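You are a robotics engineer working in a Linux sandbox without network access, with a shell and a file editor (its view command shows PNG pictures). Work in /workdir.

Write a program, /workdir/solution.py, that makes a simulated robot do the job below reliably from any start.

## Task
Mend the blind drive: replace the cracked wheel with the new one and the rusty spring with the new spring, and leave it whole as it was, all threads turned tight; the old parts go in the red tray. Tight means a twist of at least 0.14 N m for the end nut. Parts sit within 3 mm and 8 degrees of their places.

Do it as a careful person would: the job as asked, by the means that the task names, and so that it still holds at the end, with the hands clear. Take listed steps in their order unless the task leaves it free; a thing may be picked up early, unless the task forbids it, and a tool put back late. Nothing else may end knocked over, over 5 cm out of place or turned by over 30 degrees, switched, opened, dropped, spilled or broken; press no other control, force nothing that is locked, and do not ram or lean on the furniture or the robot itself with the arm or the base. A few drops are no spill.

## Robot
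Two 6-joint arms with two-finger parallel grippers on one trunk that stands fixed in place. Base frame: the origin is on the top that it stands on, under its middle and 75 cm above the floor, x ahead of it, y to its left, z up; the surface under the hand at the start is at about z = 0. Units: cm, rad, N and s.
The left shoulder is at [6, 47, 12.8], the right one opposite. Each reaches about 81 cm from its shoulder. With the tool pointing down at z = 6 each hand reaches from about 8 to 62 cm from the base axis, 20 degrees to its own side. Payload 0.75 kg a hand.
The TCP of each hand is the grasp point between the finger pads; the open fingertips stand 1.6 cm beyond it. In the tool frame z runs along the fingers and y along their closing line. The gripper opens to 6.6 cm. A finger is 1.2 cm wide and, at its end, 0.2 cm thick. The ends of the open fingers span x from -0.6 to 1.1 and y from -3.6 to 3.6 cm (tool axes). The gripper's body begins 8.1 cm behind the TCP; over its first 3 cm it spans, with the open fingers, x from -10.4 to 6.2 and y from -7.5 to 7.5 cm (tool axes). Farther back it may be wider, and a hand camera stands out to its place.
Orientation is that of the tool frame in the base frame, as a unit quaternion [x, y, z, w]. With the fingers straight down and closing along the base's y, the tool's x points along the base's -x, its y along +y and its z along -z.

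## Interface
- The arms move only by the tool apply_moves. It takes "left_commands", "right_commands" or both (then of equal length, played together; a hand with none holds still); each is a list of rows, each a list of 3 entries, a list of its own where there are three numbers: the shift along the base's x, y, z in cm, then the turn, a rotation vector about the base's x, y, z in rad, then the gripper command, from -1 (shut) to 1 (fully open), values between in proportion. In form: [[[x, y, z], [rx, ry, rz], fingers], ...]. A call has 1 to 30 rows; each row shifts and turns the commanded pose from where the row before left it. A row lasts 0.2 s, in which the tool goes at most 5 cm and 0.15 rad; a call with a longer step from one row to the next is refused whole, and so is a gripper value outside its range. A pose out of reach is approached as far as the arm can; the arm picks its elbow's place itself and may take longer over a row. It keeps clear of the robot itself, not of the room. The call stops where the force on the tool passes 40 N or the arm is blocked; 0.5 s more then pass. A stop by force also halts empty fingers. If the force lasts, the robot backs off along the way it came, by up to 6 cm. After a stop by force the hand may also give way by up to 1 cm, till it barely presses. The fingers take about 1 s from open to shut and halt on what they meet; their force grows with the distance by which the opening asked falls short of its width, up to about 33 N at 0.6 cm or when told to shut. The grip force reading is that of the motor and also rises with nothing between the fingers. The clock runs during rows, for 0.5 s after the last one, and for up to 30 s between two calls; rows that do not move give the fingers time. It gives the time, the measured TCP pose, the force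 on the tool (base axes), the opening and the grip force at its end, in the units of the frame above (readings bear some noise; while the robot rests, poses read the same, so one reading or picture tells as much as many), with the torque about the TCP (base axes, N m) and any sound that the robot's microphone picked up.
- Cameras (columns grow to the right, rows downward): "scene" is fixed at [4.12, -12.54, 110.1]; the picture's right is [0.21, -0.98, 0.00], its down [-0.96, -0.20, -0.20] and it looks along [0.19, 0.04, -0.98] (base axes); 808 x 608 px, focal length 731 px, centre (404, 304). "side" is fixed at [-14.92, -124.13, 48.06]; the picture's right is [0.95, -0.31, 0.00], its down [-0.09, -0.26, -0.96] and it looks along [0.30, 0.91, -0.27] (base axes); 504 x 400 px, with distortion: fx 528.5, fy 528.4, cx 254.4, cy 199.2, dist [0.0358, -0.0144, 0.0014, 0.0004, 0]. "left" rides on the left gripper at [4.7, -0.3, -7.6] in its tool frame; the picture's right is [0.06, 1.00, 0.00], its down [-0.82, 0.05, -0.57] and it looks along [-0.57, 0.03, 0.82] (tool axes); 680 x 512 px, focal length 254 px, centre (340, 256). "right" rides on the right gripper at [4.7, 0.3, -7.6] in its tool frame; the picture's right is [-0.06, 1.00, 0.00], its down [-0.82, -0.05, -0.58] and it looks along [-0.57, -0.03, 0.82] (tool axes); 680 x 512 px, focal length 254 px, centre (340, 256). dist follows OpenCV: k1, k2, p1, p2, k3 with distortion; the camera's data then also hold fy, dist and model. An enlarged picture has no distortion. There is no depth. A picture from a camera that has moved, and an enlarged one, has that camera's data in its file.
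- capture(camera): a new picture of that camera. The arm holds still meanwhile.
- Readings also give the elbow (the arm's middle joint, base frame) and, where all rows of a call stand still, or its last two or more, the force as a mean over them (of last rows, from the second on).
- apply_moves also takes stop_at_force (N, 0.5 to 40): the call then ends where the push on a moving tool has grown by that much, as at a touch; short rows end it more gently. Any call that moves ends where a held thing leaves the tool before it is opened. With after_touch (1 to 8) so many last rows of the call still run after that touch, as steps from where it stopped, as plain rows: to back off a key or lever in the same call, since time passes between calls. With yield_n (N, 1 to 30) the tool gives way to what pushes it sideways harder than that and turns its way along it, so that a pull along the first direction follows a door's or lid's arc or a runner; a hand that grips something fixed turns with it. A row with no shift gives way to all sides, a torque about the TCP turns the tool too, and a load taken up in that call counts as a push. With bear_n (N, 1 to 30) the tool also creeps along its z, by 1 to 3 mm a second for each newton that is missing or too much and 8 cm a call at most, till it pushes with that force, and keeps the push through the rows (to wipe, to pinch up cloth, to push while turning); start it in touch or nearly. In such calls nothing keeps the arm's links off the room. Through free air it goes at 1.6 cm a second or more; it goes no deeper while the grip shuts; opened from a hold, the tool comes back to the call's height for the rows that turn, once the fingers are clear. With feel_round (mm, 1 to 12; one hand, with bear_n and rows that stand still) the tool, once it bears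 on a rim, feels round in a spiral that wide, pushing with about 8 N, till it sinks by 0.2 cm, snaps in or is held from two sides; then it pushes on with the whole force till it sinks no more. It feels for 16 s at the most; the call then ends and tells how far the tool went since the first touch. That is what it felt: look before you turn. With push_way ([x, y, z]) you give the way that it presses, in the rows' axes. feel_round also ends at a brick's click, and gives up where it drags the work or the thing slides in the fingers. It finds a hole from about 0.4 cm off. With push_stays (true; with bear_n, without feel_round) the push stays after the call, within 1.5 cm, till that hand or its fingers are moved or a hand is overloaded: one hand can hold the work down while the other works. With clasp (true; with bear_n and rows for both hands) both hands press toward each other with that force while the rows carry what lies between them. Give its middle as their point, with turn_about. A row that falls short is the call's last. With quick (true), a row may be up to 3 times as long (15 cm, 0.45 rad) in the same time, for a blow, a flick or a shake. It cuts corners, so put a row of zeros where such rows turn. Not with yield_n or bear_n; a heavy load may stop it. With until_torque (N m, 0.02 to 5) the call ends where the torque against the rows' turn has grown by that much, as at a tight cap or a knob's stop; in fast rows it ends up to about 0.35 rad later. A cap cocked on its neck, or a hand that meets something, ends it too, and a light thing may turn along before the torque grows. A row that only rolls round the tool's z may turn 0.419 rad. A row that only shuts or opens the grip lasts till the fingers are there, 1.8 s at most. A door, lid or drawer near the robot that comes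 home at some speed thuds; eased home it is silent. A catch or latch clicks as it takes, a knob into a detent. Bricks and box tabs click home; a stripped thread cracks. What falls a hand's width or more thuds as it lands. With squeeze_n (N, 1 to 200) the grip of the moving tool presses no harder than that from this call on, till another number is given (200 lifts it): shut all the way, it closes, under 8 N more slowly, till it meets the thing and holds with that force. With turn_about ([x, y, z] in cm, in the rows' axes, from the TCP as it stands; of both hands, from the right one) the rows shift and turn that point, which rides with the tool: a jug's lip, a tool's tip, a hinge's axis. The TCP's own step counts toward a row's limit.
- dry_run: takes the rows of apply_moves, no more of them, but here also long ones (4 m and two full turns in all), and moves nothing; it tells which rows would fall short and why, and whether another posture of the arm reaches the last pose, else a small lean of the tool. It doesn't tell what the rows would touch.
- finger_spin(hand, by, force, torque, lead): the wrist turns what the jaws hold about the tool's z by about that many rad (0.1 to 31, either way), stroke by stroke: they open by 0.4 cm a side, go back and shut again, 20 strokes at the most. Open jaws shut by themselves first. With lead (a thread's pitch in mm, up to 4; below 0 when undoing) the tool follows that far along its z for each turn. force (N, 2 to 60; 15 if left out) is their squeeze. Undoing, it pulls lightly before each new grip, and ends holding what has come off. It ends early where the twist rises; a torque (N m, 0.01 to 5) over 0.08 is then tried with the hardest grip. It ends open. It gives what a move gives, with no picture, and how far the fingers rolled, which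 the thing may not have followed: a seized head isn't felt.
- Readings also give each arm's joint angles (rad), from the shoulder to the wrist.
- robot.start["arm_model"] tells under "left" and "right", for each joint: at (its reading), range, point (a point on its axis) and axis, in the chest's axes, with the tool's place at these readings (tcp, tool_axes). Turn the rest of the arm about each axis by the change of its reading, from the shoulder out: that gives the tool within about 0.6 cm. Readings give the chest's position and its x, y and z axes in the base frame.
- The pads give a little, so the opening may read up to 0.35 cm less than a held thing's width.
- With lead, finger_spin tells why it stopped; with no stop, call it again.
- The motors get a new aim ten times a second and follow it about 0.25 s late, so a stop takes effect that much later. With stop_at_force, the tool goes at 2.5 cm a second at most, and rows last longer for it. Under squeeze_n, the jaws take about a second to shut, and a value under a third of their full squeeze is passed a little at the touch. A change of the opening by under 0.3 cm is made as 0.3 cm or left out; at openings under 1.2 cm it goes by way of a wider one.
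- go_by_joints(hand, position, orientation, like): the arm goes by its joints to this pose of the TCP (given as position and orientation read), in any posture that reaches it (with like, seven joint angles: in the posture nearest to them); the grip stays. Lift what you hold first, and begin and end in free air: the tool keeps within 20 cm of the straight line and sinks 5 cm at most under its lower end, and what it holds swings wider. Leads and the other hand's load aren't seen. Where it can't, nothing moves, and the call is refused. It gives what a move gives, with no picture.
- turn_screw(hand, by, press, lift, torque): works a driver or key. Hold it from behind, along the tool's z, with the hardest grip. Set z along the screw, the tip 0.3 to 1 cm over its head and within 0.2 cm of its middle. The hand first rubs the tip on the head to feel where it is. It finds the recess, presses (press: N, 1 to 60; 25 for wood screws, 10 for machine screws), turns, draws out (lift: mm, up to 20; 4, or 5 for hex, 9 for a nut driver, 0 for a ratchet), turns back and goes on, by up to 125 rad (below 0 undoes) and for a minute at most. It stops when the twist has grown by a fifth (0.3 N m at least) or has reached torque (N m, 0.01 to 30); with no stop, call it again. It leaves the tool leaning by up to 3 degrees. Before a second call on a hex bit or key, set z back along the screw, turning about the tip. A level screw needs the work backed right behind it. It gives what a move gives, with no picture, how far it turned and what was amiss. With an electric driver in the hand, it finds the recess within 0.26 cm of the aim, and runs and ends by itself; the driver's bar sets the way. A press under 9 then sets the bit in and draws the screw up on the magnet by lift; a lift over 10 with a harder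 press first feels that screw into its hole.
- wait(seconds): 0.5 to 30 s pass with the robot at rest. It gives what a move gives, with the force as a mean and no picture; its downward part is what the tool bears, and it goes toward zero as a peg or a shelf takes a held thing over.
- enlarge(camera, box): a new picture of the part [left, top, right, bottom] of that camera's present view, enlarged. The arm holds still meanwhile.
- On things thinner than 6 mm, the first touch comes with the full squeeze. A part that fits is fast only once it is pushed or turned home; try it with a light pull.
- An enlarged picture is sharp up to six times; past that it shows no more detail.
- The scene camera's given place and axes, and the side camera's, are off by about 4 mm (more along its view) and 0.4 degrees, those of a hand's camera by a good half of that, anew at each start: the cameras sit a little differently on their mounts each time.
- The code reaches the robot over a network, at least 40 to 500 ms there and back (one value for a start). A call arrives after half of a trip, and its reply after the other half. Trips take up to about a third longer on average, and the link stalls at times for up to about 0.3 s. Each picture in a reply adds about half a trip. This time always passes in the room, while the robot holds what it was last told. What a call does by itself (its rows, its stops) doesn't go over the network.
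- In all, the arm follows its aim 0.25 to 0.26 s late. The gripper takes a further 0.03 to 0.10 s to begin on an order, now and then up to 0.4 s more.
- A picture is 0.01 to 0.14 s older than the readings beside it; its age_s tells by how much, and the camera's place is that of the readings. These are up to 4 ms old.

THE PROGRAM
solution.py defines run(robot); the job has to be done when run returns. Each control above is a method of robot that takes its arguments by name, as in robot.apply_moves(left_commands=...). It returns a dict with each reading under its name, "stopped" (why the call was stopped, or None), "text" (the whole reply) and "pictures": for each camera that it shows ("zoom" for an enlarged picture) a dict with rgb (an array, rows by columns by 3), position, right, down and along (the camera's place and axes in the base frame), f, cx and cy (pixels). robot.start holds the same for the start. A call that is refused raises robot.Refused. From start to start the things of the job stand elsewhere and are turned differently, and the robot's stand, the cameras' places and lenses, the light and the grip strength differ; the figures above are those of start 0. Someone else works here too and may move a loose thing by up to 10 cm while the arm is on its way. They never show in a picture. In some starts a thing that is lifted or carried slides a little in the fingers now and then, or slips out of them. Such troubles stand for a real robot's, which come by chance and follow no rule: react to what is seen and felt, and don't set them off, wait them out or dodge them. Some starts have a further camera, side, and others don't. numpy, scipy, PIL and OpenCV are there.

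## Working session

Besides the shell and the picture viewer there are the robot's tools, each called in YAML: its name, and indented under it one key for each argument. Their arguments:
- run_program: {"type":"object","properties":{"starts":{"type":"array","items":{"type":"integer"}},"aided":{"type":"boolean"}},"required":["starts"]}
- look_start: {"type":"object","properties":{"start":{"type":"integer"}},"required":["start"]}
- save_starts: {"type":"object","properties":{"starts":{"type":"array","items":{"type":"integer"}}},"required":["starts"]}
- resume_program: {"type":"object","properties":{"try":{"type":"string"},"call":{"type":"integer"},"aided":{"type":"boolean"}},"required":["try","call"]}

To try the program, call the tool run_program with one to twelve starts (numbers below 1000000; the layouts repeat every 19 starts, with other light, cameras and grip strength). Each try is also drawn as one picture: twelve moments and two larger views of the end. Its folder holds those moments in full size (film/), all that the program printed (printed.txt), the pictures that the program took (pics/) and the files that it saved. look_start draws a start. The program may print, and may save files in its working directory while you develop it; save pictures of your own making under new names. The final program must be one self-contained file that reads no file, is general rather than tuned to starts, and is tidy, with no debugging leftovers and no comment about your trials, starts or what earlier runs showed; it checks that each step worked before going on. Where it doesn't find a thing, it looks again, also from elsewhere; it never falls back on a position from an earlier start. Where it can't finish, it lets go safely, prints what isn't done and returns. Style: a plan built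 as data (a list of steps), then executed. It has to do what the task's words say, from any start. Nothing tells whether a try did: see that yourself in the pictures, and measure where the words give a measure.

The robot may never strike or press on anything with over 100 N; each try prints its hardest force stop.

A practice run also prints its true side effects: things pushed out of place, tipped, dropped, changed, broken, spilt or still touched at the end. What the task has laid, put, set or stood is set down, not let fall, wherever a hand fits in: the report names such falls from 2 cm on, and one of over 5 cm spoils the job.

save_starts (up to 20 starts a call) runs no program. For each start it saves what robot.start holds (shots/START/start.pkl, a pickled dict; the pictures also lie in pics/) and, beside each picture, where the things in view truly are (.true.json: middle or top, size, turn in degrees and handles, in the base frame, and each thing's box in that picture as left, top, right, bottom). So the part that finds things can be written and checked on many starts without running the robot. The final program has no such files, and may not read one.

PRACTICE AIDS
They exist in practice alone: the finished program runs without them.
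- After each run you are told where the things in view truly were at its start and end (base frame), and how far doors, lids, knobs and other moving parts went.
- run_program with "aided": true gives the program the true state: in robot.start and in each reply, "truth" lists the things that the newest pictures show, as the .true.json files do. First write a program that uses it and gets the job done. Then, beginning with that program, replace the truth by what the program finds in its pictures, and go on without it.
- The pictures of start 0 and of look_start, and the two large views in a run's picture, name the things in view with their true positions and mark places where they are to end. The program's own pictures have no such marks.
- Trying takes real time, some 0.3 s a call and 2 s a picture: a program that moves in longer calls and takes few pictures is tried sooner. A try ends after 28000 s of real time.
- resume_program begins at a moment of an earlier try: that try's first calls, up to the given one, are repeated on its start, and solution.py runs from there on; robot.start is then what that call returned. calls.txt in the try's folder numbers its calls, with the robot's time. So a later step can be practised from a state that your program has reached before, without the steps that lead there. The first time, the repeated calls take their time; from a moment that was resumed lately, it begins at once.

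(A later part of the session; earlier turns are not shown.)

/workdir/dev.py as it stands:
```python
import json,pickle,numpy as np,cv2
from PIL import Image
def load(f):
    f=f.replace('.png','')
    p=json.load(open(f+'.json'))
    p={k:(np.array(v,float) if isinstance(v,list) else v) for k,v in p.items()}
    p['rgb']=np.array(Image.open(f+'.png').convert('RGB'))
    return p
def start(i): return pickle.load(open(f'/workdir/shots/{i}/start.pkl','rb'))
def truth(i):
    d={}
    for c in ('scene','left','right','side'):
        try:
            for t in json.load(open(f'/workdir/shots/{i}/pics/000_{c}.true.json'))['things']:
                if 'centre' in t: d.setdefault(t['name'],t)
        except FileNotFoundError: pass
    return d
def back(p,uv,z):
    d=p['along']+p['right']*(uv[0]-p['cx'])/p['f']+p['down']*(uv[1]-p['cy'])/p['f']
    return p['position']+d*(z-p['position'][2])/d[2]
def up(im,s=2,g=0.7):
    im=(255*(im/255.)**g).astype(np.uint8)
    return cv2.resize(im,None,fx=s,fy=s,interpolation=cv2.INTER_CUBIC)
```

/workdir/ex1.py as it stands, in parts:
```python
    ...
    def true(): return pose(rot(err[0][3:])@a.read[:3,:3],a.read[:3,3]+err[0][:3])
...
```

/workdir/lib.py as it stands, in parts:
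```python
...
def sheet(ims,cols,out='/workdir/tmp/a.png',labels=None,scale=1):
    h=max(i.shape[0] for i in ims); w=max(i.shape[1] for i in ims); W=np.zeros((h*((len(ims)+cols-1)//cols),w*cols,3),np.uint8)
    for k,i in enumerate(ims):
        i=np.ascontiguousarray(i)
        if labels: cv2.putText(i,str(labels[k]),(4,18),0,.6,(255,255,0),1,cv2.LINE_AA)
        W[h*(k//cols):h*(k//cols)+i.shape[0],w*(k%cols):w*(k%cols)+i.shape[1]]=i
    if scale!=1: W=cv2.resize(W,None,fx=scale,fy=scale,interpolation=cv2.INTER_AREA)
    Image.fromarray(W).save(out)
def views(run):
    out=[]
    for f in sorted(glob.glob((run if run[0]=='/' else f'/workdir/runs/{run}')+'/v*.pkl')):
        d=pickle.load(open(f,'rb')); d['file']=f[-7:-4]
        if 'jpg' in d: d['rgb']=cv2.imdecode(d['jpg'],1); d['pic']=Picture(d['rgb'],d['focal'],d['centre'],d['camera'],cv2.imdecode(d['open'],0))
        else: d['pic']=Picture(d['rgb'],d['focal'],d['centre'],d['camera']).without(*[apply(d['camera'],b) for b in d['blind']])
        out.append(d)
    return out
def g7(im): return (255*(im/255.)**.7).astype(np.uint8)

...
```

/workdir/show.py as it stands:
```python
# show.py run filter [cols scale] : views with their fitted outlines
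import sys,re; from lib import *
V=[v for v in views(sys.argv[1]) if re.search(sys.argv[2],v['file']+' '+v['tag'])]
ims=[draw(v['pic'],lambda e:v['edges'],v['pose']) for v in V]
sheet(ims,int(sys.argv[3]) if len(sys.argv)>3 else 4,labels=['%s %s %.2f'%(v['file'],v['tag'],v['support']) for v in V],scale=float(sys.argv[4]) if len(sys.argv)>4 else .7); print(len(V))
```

View /workdir/runs/011_start4/film.png

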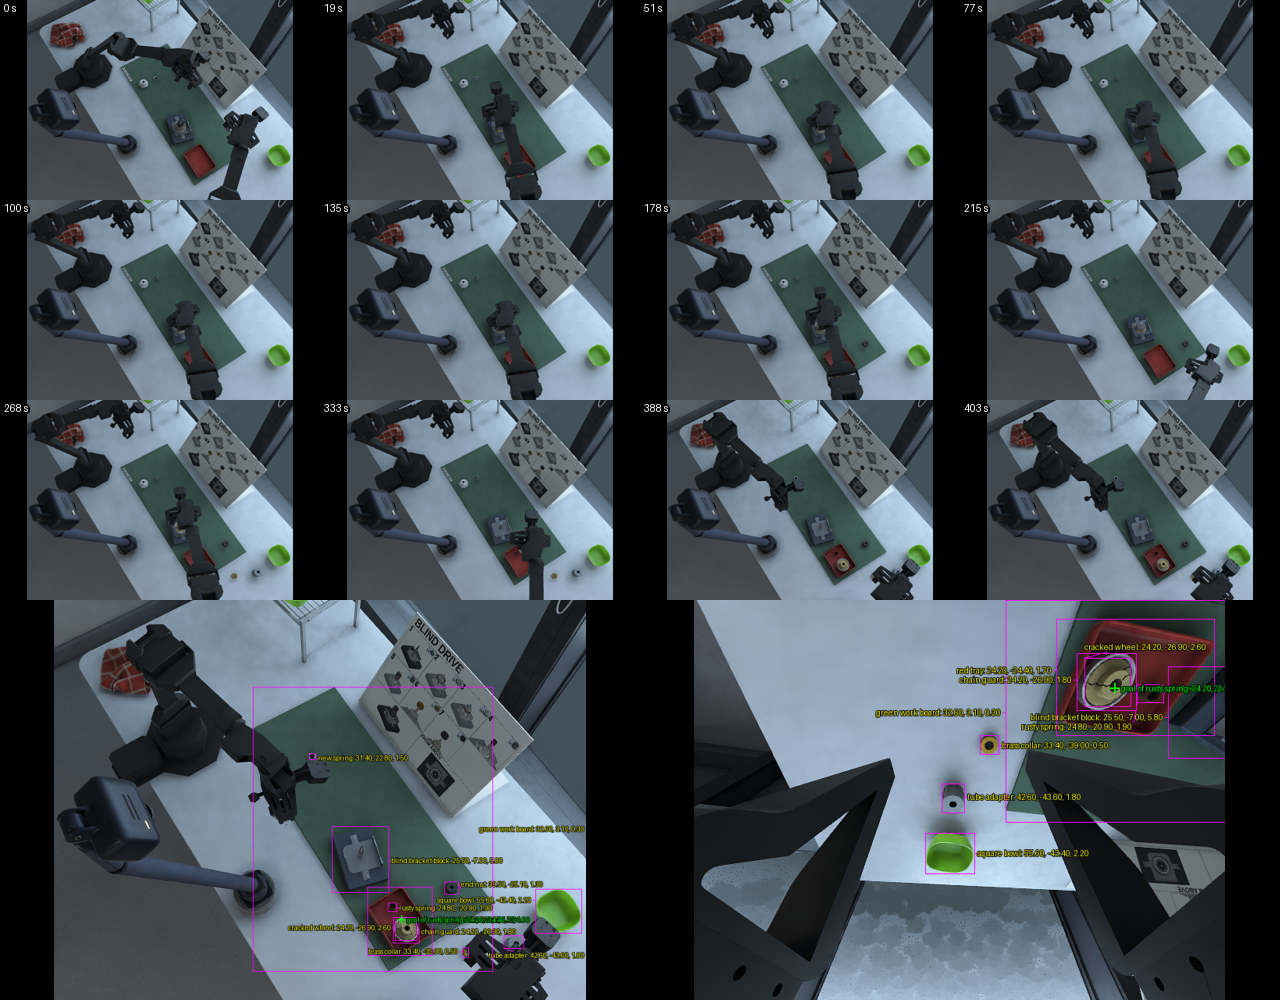

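```bash
cd /workdir && sed -n '/cracked wheel pin/,$p' runs/011_start4/trace.txt | cut -c1-190 | head -70; python3 - <<'E'
import pickle
for run,ns in(('011_start1',(100,126,153,157)),('011_start4',(206,210))):
    f=open(f'/workdir/runs/{run}/log.pkl','rb')
    while 1:
        try: n,name,k,r=pickle.load(f)
        except EOFError: break
        if n in ns: print(n,name,r['text'][:700],'\n')
E
python3 show.py 011_start4 'cracked wheel|tray' 3 .8
```

```text
[164] ===== cracked wheel pin -> tray
[165] r move [25.46 -6.95 14.11]  miss [ 0.1  2.7 -0.7  0.2 -0.1  0. ] F [ 0. -0.  2.] open 6.57
[166]    see block 0.92 408 at [25.45 -6.91  0.6 ] tilt [ 0.  -0.1] off [-0.1  0.3  0.   0.1  0.   0. ]
[166]    see cracked wheel see_on_pin 0.74 166 at [25.46 -6.92  3.38] tilt [-0.2 -1. ] off [ 0.1  0.1 -0.2  1.  -0.2 -0. ]
[167] r move [25.45 -6.93  8.58]  miss [-2.2 -0.8 -0.2  0.1  0.1  0.2] F [-0.  1.  1.] open 4.16
[168] r move [25.45 -6.93  7.38]  miss [-0.4  0.9 -0.   0.1  0.1  0. ] F [-0. -0.  2.] open 4.16
[169] r move [25.45 -6.93  6.68]  miss [ 0.1 -0.4  0.3  0.   0.2 -0. ] F [-2.  0.  2.] open 4.16
[170] r move [25.45 -6.93  6.38]  miss [ 0.1 -0.5  0.7  0.1  0.1 -0.3] F [1. 0. 1.] open 4.16
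[171] r fingers (0,) 2.66
[172] r move [25.45 -6.93  7.35] touch miss [-1.5 -0.5 -4.2 -0.4  0.4  0.2] F [ 0.  2. -3.] open 2.66
[173] r move [25.45 -6.93  9.35] touch miss [-1.  -0.5 -4.  -0.4  0.3 -0.2] F [-0.  1. -2.] open 2.66
[174] r move [25.45 -6.93 11.35] touch miss [-0.8 -0.5 -5.2 -0.8  0.4 -0.1] F [-1.  1. -3.] open 2.66
[175] r move [25.45 -6.93 13.35] touch miss [-0.6 -0.2 -3.1 -0.6  0.2 -0. ] F [-0.  0. -3.] open 2.64
[176] r move [25.45 -6.93 16.5 ] touch miss [-0.4 -0.8 -4.3 -0.6  0.1 -0. ] F [-0. -0. -3.] open 2.64
[177]    see block 0.68 172 at [25.6  -6.93  0.79] tilt [-2.7 -1.1] off [-3.2 -1.9  1.8  1.1 -2.7  0.1]
[177]    see cracked wheel see_in_hand 0.88 168 at [25.51 -6.93 13.12] tilt [-0.3 -0.7] off [ 0.5  0.4 -0.2  0.2 -0.4 -0. ]
[177] ===== cracked wheel hand -> tray
[178] r move [ 25.66 -22.85  21.1 ]  miss [ 0.1  0.3  1.2 -0.  -0.2 -0.1] F [2. 2. 1.] open 2.64
[179]    tray True [ 24.4 -24.8   0.6] 87.0
[180] r move [ 24.22 -27.12   8.48]  miss [-0.4 -1.7  1.   0.1 -0.2  0.2] F [-0.  1.  2.] open 2.64
[181] r move [ 24.22 -27.12   4.98]  miss [-0.6  0.6  0.2  0.2 -0.2  0. ] F [1. 1. 2.] open 2.64
[182] r move [ 24.22 -27.12   4.08] touch miss [-0.5  0.1  0.4  0.  -0.1  0.1] F [-1.  0.  6.] open 2.64
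[183] r move [ 24.22 -27.12   3.78] touch miss [ 0.4  1.   3.2  0.2 -0.3  0.1] F [-1. -2. 14.] open 2.64
[184] r move [ 24.22 -27.12   3.48] touch miss [ 1.   1.7  4.7  0.4 -0.4  0. ] F [-1. -2. 18.] open 2.64
[186] r fingers (4.0,) 4.05
[187] r move [ 24.31 -26.93   6.19]  miss [-0.8 -1.2  0.5 -0.  -0.   0.2] F [-1. -0. -2.] open 4.05
[188] r move [ 24.42 -26.9    7.  ]  miss [ 0.2  0.1 -0.7  0.   0.1  0.2] F [-1. -0. -2.] open 6.59
[189]    see cracked wheel inspect 0.72 191 at [ 24.39 -26.95   1.2 ] tilt [ 0.2 -0.1] off [-0.3 -0.6  2.3  0.1  0.2  0. ]
[189] ===== new wheel unknown -> pin
[190] r move [ 28.   -43.72  21.  ]  miss [-0.2 -0.9  0.6 -0.2 -0.2  0. ] F [-1. -0. -2.] open 6.59
[192] l move [22.73  0.58 19.6 ]  miss [-1.6 -3.5 -9.3  0.7  0.5  0.1] F [-2.  6. -3.] open 6.59
[193]    see block 0.73 314 at [24.7  -7.1   0.67] tilt [0.7 0.3] off [-6.5 -0.5  0.7 -0.3  0.7  1. ]
[194]    see block 0.74 319 at [25.57 -6.96  0.57] tilt [-0.   0.1] off [-0.1 -0.  -0.3 -0.1 -0.  -0. ]
[195] l move [23.92 24.14  7.  ]  miss [ 1.   0.4  2.6 -0.4 -0.1  0. ] F [ 0. -0.  3.] open 6.59
[196]    see new wheel inspect 0.87 234 at [24.52 24.13  0.62] tilt [-0.   0.2] off [ 6.1 -0.1 -0.1 -0.2 -0.  -0. ]
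[196] ===== new wheel table -> pin
[197] l move [24.52 24.13  7.  ]  miss [-0.9 -0.8 -1.3  0.2 -0.1  0.1] F [-2.  3.  0.] open 6.59
[198]    see new wheel inspect 0.82 218 at [24.55 24.14  0.62] tilt [-0.1  0. ] off [ 0.2  0.1 -0.  -0.  -0.1  0. ]
[199] l move [24.55 24.14  5.55]  miss [ 0.2 -0.4  0.1  0.1  0.2 -0.1] F [ 0. -0.  1.] open 4.1
[200] l move [24.55 24.14  4.5 ]  miss [ 0.2  0.5 -0.1 -0.1 -0.1 -0.3] F [ 0. -0.  2.] open 4.1
[201] l move [24.55 24.14  3.9 ]  miss [ 0.2  0.5  0.1 -0.  -0.2 -0.3] F [ 0. -0.  2.] open 4.1
[202] l move [24.55 24.14  3.6 ]  miss [ 0.7  0.7  0.4 -0.1 -0.3  0.1] F [ 0. -0.  2.] open 4.1
[203] l fingers (0,) 2.7
[204] l move [24.5  24.19  7.56]  miss [ 0.7 -0.1  0.3 -0.1 -0.2 -0.1] F [ 1. -0. -2.] open 2.72
[204] ===== new wheel hand -> pin
[205]    spot [11.2  5.6  0.6]
[206] l move [11.14  5.6   8.04]  miss [ 35.   49.1  82.9   0.3   0.  -17.9] F [-0.  2. -2.] open 2.72
[207] l fingers (0,) 2.72
[207] ===== new wheel hand -> pin
[208]    spot [11.2  5.6  0.6]
[210] l move [11.14  5.6   8.04]  miss [ 35.2  48.5  83.    0.    0.  -17.9] F [-0. -0. -0.] open 2.72
[211] l fingers (0,) 2.72
[211] ===== new wheel hand -> pin
[212]    spot [11.2  5.6  0.6]
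[214] l move [11.14  5.6   8.04]  miss [ 35.2  48.4  83.    0.    0.  -17.9] F [0. 1. 0.] open 2.72
[215] l fingers (0,) 2.72
[215] ===== new wheel hand -> pin
[216]    spot [11.2  5.6  0.6]
[218] l move [11.14  5.6   8.04]  miss [ 35.3  48.4  83.    0.    0.  -17.9] F [ 0.  1. -0.] open 2.72
[219] l fingers (0,) 2.72
[219] ===== new wheel hand -> pin
[220]    spot [11.2  5.6  0.6]
[222] l move [11.14  5.6   8.04]  miss [ 35.3  48.3  83.    0.    0.  -17.9] F [-0.  1. -1.] open 2.72
[223] l fingers (0,) 2.72
[223] ===== new wheel hand -> pin
[224]    spot [11.2  5.6  0.6]
[226] l move [11.14  5.6   8.04]  miss [ 35.4  48.2  83.    0.    0.  -17.9] F [-0.  1. -0.] open 2.72
[227] l fingers (0,) 2.72
100 apply_moves time_s: 166.6
left_position: [13.05, 16.88, 16.98]
left_orientation: [0.67, 0.742, -0.009, 0.006]
left_wrist_force: [1.6, -3.6, 0.7]
left_wrist_torque: [-0.06, 0.01, 0.04]
left_opening: 2.5
left_gripper_force: 19.2
left_joint angles: [1.337, -0.155, 0.0, 1.943, 0.007, 1.335, -0.133]
left_elbow: [6.31, 45.81, 43.41]
left hand out of reach, approached as far as the arm can: row 10 (row 10: the arm would meet the robot's body; short by 1.1 cm and 0.035 rad)
right_position: [27.51, -43.74, 21.33]
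right_orientation: [-0.072, 0.997, -0.001, 0.006]
right_wrist_force: [-0.9, 0.0, -0.1]
right_wrist_torque: [0.03, -0.02, -0.01]
right_opening: 6.6
right_gripper_force: 0.0
right_joint angles: [0.152, -0 

126 apply_moves time_s: 202.7
left_position: [12.87, 16.7, 16.91]
left_orientation: [0.66, 0.751, -0.019, 0.009]
left_wrist_force: [0.5, -3.1, 0.0]
left_wrist_torque: [-0.08, -0.01, 0.07]
left_opening: 3.48
left_gripper_force: 18.6
left_joint angles: [1.335, -0.161, 0.0, 1.951, 0.019, 1.318, -0.112]
left_elbow: [6.19, 46.01, 43.39]
left hand out of reach, approached as far as the arm can: row 10 (row 10: the arm would meet the robot's body; short by 1.6 cm and 0.052 rad)
right_position: [27.51, -43.74, 21.33]
right_orientation: [-0.073, 0.997, -0.001, 0.006]
right_wrist_force: [0.7, -0.3, 1.3]
right_wrist_torque: [-0.03, 0.02, 0.0]
right_opening: 6.6
right_gripper_force: 0.1
right_joint angles: [0.152, -0.4 

153 apply_moves time_s: 243.0
left_position: [15.76, 5.05, 16.69]
left_orientation: [0.037, 0.999, -0.01, -0.002]
left_wrist_force: [2.8, -5.1, 0.3]
left_wrist_torque: [0.0, 0.06, -0.07]
left_opening: 1.7
left_gripper_force: 19.1
left_joint angles: [1.337, 0.241, 0.0, 1.459, 0.01, 1.422, 1.26]
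left_elbow: [9.01, 34.4, 40.51]
left hand out of reach, approached as far as the arm can: row 15 (row 15: the arm would meet the robot's body; short by 0.4 cm and 0.017 rad)
right_position: [27.51, -43.74, 21.33]
right_orientation: [-0.073, 0.997, -0.001, 0.006]
right_wrist_force: [-0.1, 0.1, -0.1]
right_wrist_torque: [0.01, 0.01, 0.01]
right_opening: 6.6
right_gripper_force: 0.0
right_joint angles: [0.152, -0.476, 0. 

157 apply_moves time_s: 245.8
left_position: [15.71, 5.01, 16.77]
left_orientation: [0.04, 0.999, -0.012, -0.002]
left_wrist_force: [-1.3, 4.0, -2.3]
left_wrist_torque: [-0.02, 0.04, 0.02]
left_opening: 1.7
left_gripper_force: 19.2
left_joint angles: [1.339, 0.239, 0.0, 1.457, 0.012, 1.422, 1.255]
left_elbow: [9.01, 34.4, 40.51]
left hand out of reach, approached as far as the arm can: row 1 (row 1: the arm would meet the robot's body; short by 1.4 cm and 0.052 rad)
right_position: [27.51, -43.74, 21.33]
right_orientation: [-0.073, 0.997, -0.001, 0.006]
right_wrist_force: [-0.1, 0.0, -0.2]
right_wrist_torque: [0.03, -0.04, 0.0]
right_opening: 6.6
right_gripper_force: 0.1
right_joint angles: [0.152, -0.476,  

206 apply_moves time_s: 381.9
left_position: [14.39, 10.58, 16.34]
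left_orientation: [0.181, 0.983, 0.0, -0.005]
left_wrist_force: [-0.3, 2.5, -2.1]
left_wrist_torque: [-0.03, 0.01, 0.0]
left_opening: 2.72
left_gripper_force: 19.1
left_joint angles: [1.339, 0.07, 0.0, 1.702, 0.01, 1.374, 0.97]
left_elbow: [7.91, 39.19, 42.3]
left hand out of reach, approached as far as the arm can: row 19 (row 19: the arm would meet the robot's body; short by 1.2 cm and 0.052 rad)
right_position: [27.61, -44.01, 21.7]
right_orientation: [-0.062, 0.998, 0.006, -0.008]
right_wrist_force: [-0.3, -0.6, -0.5]
right_wrist_torque: [0.0, 0.02, 0.03]
right_opening: 6.59
right_gripper_force: 0.0
right_joint angles: [0.126, -0.456, 0. 

210 apply_moves time_s: 385.9
left_position: [14.41, 10.52, 16.35]
left_orientation: [0.181, 0.983, -0.002, -0.005]
left_wrist_force: [-0.1, -0.2, -0.4]
left_wrist_torque: [0.04, -0.03, 0.0]
left_opening: 2.72
left_gripper_force: 19.9
left_joint angles: [1.339, 0.072, 0.0, 1.7, 0.012, 1.372, 0.97]
left_elbow: [7.91, 39.19, 42.3]
left hand out of reach, approached as far as the arm can: row 1 (row 1: the arm would meet the robot's body; short by 1.0 cm and 0.035 rad)
right_position: [27.64, -43.99, 21.69]
right_orientation: [-0.061, 0.998, 0.006, -0.008]
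right_wrist_force: [-0.2, 0.2, 0.4]
right_wrist_torque: [0.04, -0.01, -0.03]
right_opening: 6.59
right_gripper_force: 0.0
right_joint angles: [0.126, -0.456 

6
```

View /workdir/tmp/a.png

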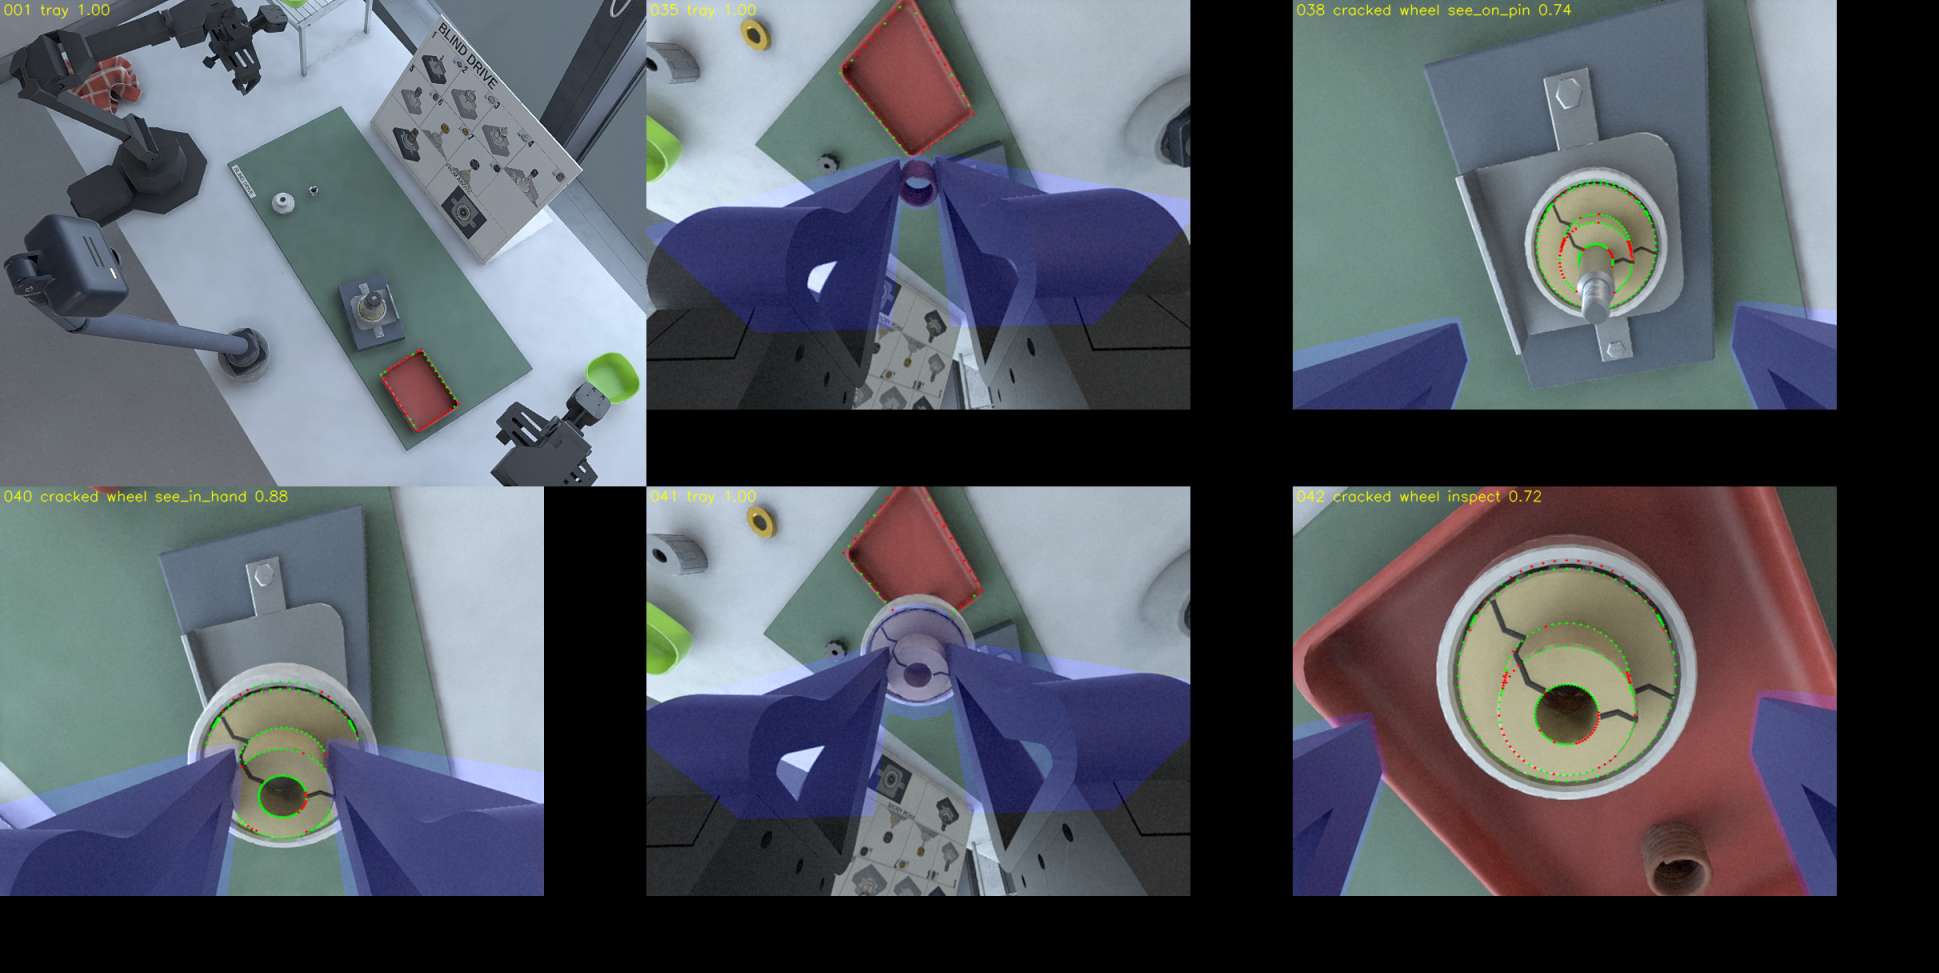

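```bash
cd /workdir && ls runs runs/010_start0 | head -120; cat runs/010_start0/printed.txt | tail -30; ls runs/00[1-4]*/ | head -60
```

```text
runs:
002_start0
003_start0
004_start0
005_start0
006_start0
007_start0
008_start0
009_start0
010_start0
011_start1
011_start4

runs/010_start0:
calls.txt
film
film.png
log.pkl
pics
printed.txt
s146.pkl
s172.pkl
s199.pkl
s228.pkl
s256.pkl
s283.pkl
solution.py
v001.pkl
v002.pkl
v003.pkl
v004.pkl
v005.pkl
v006.pkl
v007.pkl
v008.pkl
v009.pkl
v010.pkl
v011.pkl
v012.pkl
v013.pkl
v014.pkl
v015.pkl
v016.pkl
v017.pkl
v018.pkl
v019.pkl
v020.pkl
v021.pkl
v022.pkl
v023.pkl
v024.pkl
v025.pkl
v026.pkl
v027.pkl
v028.pkl
v029.pkl
v030.pkl
v031.pkl
v032.pkl
  go [0.88 0.72 0.03 0.28 0.06 0.05]
  go [ 0.45  0.78  1.15 -0.18 -0.07  0.26]
  go [ 1.14  0.13  0.37 -0.16 -0.25 -0.01]
wheel above 0.97 [ 0.18 -0.05 -0.08 -0.02 -0.01 -0.  ]
  go [ 0.99 -0.45  0.28  0.15 -0.01 -0.  ]
  go [-0.62 -0.46  1.23 -0.12 -0.09  0.08]
  go [-0.3  -0.24  0.3  -0.27 -0.15 -0.12]
  go [ 0.72 -0.17  0.2  -0.28 -0.13 -0.15]
wheel opening 2.7
  go [ 0.69 -0.44  0.79  0.11  0.03 -0.02]
  go [ 0.85 -0.38  0.85  0.03 -0.13  0.2 ]
  go [ 1.08 -0.42  0.47  0.21  0.04  0.2 ]
  go [-0.04  0.47  0.33  0.14 -0.01  0.19]
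  go [-0.4   0.94  0.19  0.07 -0.04  0.07]
  go [-0.67  1.16  0.39  0.08 -0.06  0.08]
wheel lifted 0.66 [-0.37  0.09  0.37 -0.05 -0.11  0.  ]
  go [-0.16  0.46  0.4   0.14  0.08 -0.11]
  go [-0.27 -0.7   0.12 -0.31 -0.08  0.17]
  go [ 0.76  0.22 -0.18  0.   -0.07  0.24]
  go [ 0.61 -0.6   1.79 -0.12  0.06  0.23]
  go [ 1.23 -0.92  4.48 -0.13 -0.16 -0.23]
 set at [33.03 27.92  0.54]
  go [ 1.83 -1.48  2.54 -0.25 -0.19 -0.1 ]
  go [-2.06 -0.41  1.21 -0.02 -0.19  0.2 ]
  go [ 1.4  -0.95 -2.28  0.08  0.3   0.12]
  go [ 0.09  1.78 -1.99  0.33  0.22 -0.03]
bare 0.92 [-0.01 -0.26 -0.    0.01  0.01 -0.04]
  go [ 2.58 -1.62  2.43 -0.04 -0.14  0.18]
bare side 0.86 [ 0.99 -0.03  0.1   0.16 -0.05 -0.09]
  go [-0.45  1.47 -2.05  0.02  0.02  0.  ]
runs/002_start0/:
calls.txt
film
film.png
pics
printed.txt
solution.py

runs/003_start0/:
calls.txt
film
film.png
pics
printed.txt
solution.py

runs/004_start0/:
calls.txt
film
film.png
pics
printed.txt
solution.py
v001.pkl
v002.pkl
v003.pkl
v004.pkl
v005.pkl
v006.pkl
v007.pkl
v008.pkl
v009.pkl
v010.pkl
v011.pkl
v012.pkl
v013.pkl
v014.pkl
v015.pkl
v016.pkl
v017.pkl
v018.pkl
v019.pkl
v020.pkl
v021.pkl
v022.pkl
v023.pkl
v024.pkl
v025.pkl
v026.pkl
```

```bash
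cd /workdir && python3 - <<'E'
import json
for c in('scene','left'):
    d=json.load(open(f'shots/4/pics/000_{c}.true.json'))
    for k,v in d.items():
        if k!='things': print(k,v)
    for t in d['things']: print(t)
E
```

```text
time_s 0.0
{'name': 'blind bracket block', 'centre': [25.7, -6.5, 5.8], 'size': [14.0, 10.0, 10.3], 'yaw': -108.0, 'tilt': 0, 'foot_top_z': [0.6, 10.9], 'box': [422, 341, 507, 441]}
{'name': 'chain guard', 'centre': [25.7, -6.5, 3.9], 'size': [5.7, 5.7, 1.5], 'yaw': -108.0, 'tilt': 0, 'foot_top_z': [3.1, 4.6], 'box': [446, 369, 483, 405]}
{'name': 'new wheel', 'centre': [24.4, 24.1, 1.9], 'size': [4.8, 4.8, 2.6], 'yaw': -180.0, 'tilt': 0, 'foot_top_z': [0.6, 3.2], 'box': [340, 241, 368, 269]}
{'name': 'new spring', 'centre': [31.4, 22.8, 1.5], 'size': [1.8, 1.8, 1.8], 'yaw': -137.0, 'tilt': 0, 'foot_top_z': [0.6, 2.4], 'box': [387, 232, 397, 246]}
{'name': 'tube adapter', 'centre': [25.7, -6.5, 6.5], 'size': [3.6, 3.6, 3.6], 'yaw': -108.0, 'tilt': 0, 'foot_top_z': [4.7, 8.3], 'box': [453, 369, 479, 395]}
{'name': 'brass collar', 'centre': [25.7, -6.5, 8.7], 'size': [2.6, 2.6, 0.9], 'yaw': -108.0, 'tilt': 0, 'foot_top_z': [8.3, 9.2]}
{'name': 'end nut', 'centre': [25.7, -6.5, 10.0], 'size': [2.9, 2.9, 1.4], 'yaw': -108.0, 'tilt': 0, 'foot_top_z': [9.3, 10.7], 'box': [457, 364, 478, 384]}
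{'name': 'cracked wheel', 'centre': [25.7, -6.5, 4.7], 'size': [4.8, 4.8, 2.6], 'yaw': -108.0, 'tilt': 0, 'foot_top_z': [3.4, 6.0], 'box': [449, 374, 480, 400]}
{'name': 'red tray', 'top': [24.1, -24.5, 1.0], 'size': [12.2, 9.2], 'yaw': -93.0}
{'name': 'green work board', 'centre': [32.6, 3.1, 0.3], 'size': [72.0, 30.0, 0.6], 'yaw': -93.0, 'tilt': 0, 'foot_top_z': [0.0, 0.6], 'box': [284, 132, 629, 564]}
{'name': 'red tray', 'centre': [24.1, -24.5, 1.7], 'size': [13.0, 10.0, 2.2], 'yaw': -93.0, 'tilt': 0, 'foot_top_z': [0.6, 2.8], 'box': [476, 437, 574, 541]}
{'name': 'blind drive leaflet', 'centre': [61.4, 9.5, 13.3], 'size': [42.0, 19.3, 26.5], 'yaw': -91.0, 'tilt': 0, 'foot_top_z': [0.0, 26.5], 'box': [466, 18, 728, 332]}
{'name': 'square bowl', 'centre': [55.6, -43.4, 2.2], 'size': [9.4, 9.4, 4.4], 'yaw': -99.0, 'tilt': 0, 'foot_top_z': [0.0, 4.4], 'box': [731, 439, 801, 506]}
time_s 0.0
{'name': 'blind bracket block', 'centre': [25.7, -6.5, 5.8], 'size': [14.0, 10.0, 10.3], 'yaw': -108.0, 'tilt': 0, 'foot_top_z': [0.6, 10.9], 'box': [103, 0, 304, 100]}
{'name': 'chain guard', 'centre': [25.7, -6.5, 3.9], 'size': [5.7, 5.7, 1.5], 'yaw': -108.0, 'tilt': 0, 'foot_top_z': [3.1, 4.6], 'box': [162, 0, 240, 35]}
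{'name': 'new wheel', 'centre': [24.4, 24.1, 1.9], 'size': [4.8, 4.8, 2.6], 'yaw': -180.0, 'tilt': 0, 'foot_top_z': [0.6, 3.2], 'box': [524, 2, 591, 72]}
{'name': 'new spring', 'centre': [31.4, 22.8, 1.5], 'size': [1.8, 1.8, 1.8], 'yaw': -137.0, 'tilt': 0, 'foot_top_z': [0.6, 2.4], 'box': [494, 113, 520, 134]}
{'name': 'tube adapter', 'centre': [25.7, -6.5, 6.5], 'size': [3.6, 3.6, 3.6], 'yaw': -108.0, 'tilt': 0, 'foot_top_z': [4.7, 8.3], 'box': [164, 0, 216, 15]}
{'name': 'brass collar', 'centre': [25.7, -6.5, 8.7], 'size': [2.6, 2.6, 0.9], 'yaw': -108.0, 'tilt': 0, 'foot_top_z': [8.3, 9.2]}
{'name': 'end nut', 'centre': [25.7, -6.5, 10.0], 'size': [2.9, 2.9, 1.4], 'yaw': -108.0, 'tilt': 0, 'foot_top_z': [9.3, 10.7]}
{'name': 'cracked wheel', 'centre': [25.7, -6.5, 4.7], 'size': [4.8, 4.8, 2.6], 'yaw': -108.0, 'tilt': 0, 'foot_top_z': [3.4, 6.0], 'box': [172, 0, 229, 27]}
{'name': 'red tray', 'top': [24.1, -24.5, 1.0], 'size': [12.2, 9.2], 'yaw': -93.0}
{'name': 'green work board', 'centre': [32.6, 3.1, 0.3], 'size': [72.0, 30.0, 0.6], 'yaw': -93.0, 'tilt': 0, 'foot_top_z': [0.0, 0.6], 'box': [0, 0, 680, 250]}
{'name': 'red tray', 'centre': [24.1, -24.5, 1.7], 'size': [13.0, 10.0, 2.2], 'yaw': -93.0, 'tilt': 0, 'foot_top_z': [0.6, 2.8], 'box': [0, 0, 76, 25]}
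{'name': 'blind drive leaflet', 'centre': [61.4, 9.5, 13.3], 'size': [42.0, 19.3, 26.5], 'yaw': -91.0, 'tilt': 0, 'foot_top_z': [0.0, 26.5], 'box': [129, 249, 527, 497]}
{'name': 'square bowl', 'centre': [55.6, -43.4, 2.2], 'size': [9.4, 9.4, 4.4], 'yaw': -99.0, 'tilt': 0, 'foot_top_z': [0.0, 4.4]}
```

```bash
cd /workdir && python3 - <<'E'
from lib import *
V=[v for v in views('010_start0') if 'wheel' in v['tag'] or 'bare' in v['tag']]
print([(v['file'],v['tag']) for v in V])
sheet([g7(v['rgb']) for v in V],3,labels=[v['tag'] for v in V],scale=.8)
E
ls runs/00[2-6]_start0/pics | head -80; ls tmp pics | head -60
```

```text
[('023', 'wheel above'), ('024', 'wheel on pin'), ('025', 'wheel lifted'), ('026', 'wheel held'), ('027', 'wheel parked'), ('028', 'wheel far'), ('029', 'bare'), ('032', 'bare side')]
runs/002_start0/pics:
000_left.json
000_left.png
000_right.json
000_right.png
000_scene.json
000_scene.png
000_side.json
000_side.png
001_zoom.json
001_zoom.png
002_zoom.json
002_zoom.png
003_zoom.json
003_zoom.png
004_zoom.json
004_zoom.png
005_zoom.json
005_zoom.png
006_zoom.json
006_zoom.png
007_zoom.json
007_zoom.png
008_zoom.json
008_zoom.png
009_zoom.json
009_zoom.png
010_zoom.json
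010_zoom.png

runs/003_start0/pics:
000_left.json
000_left.png
000_right.json
000_right.png
000_scene.json
000_scene.png
000_side.json
000_side.png
003_left.json
003_left.png
004_zoom.json
004_zoom.png
063_left.json
063_left.png
065_left.json
065_left.png
067_left.json
067_left.png
069_left.json
069_left.png

runs/004_start0/pics:
000_left.json
000_left.png
000_right.json
000_right.png
000_scene.json
000_scene.png
000_side.json
000_side.png
008_left.json
008_left.png
015_zoom.json
015_zoom.png
022_zoom.json
022_zoom.png
029_zoom.json
029_zoom.png
036_zoom.json
036_zoom.png
042_zoom.json
042_zoom.png
048_zoom.json
048_zoom.png
054_zoom.json
054_zoom.png
060_zoom.json
060_zoom.png
066_zoom.json
pics:

tmp:
a.png
an1.py
b.png
ba.pkl
c1.py
c2.py
c3.py
c4.py
c5.py
f1.txt
f4.txt
m0.png
m1.png
m2.png
p1.py
p2.py
s1.py
s2.py
t1.py
t2.py
t3.py
t4.py
t5.py
t6.py
t7.py
```

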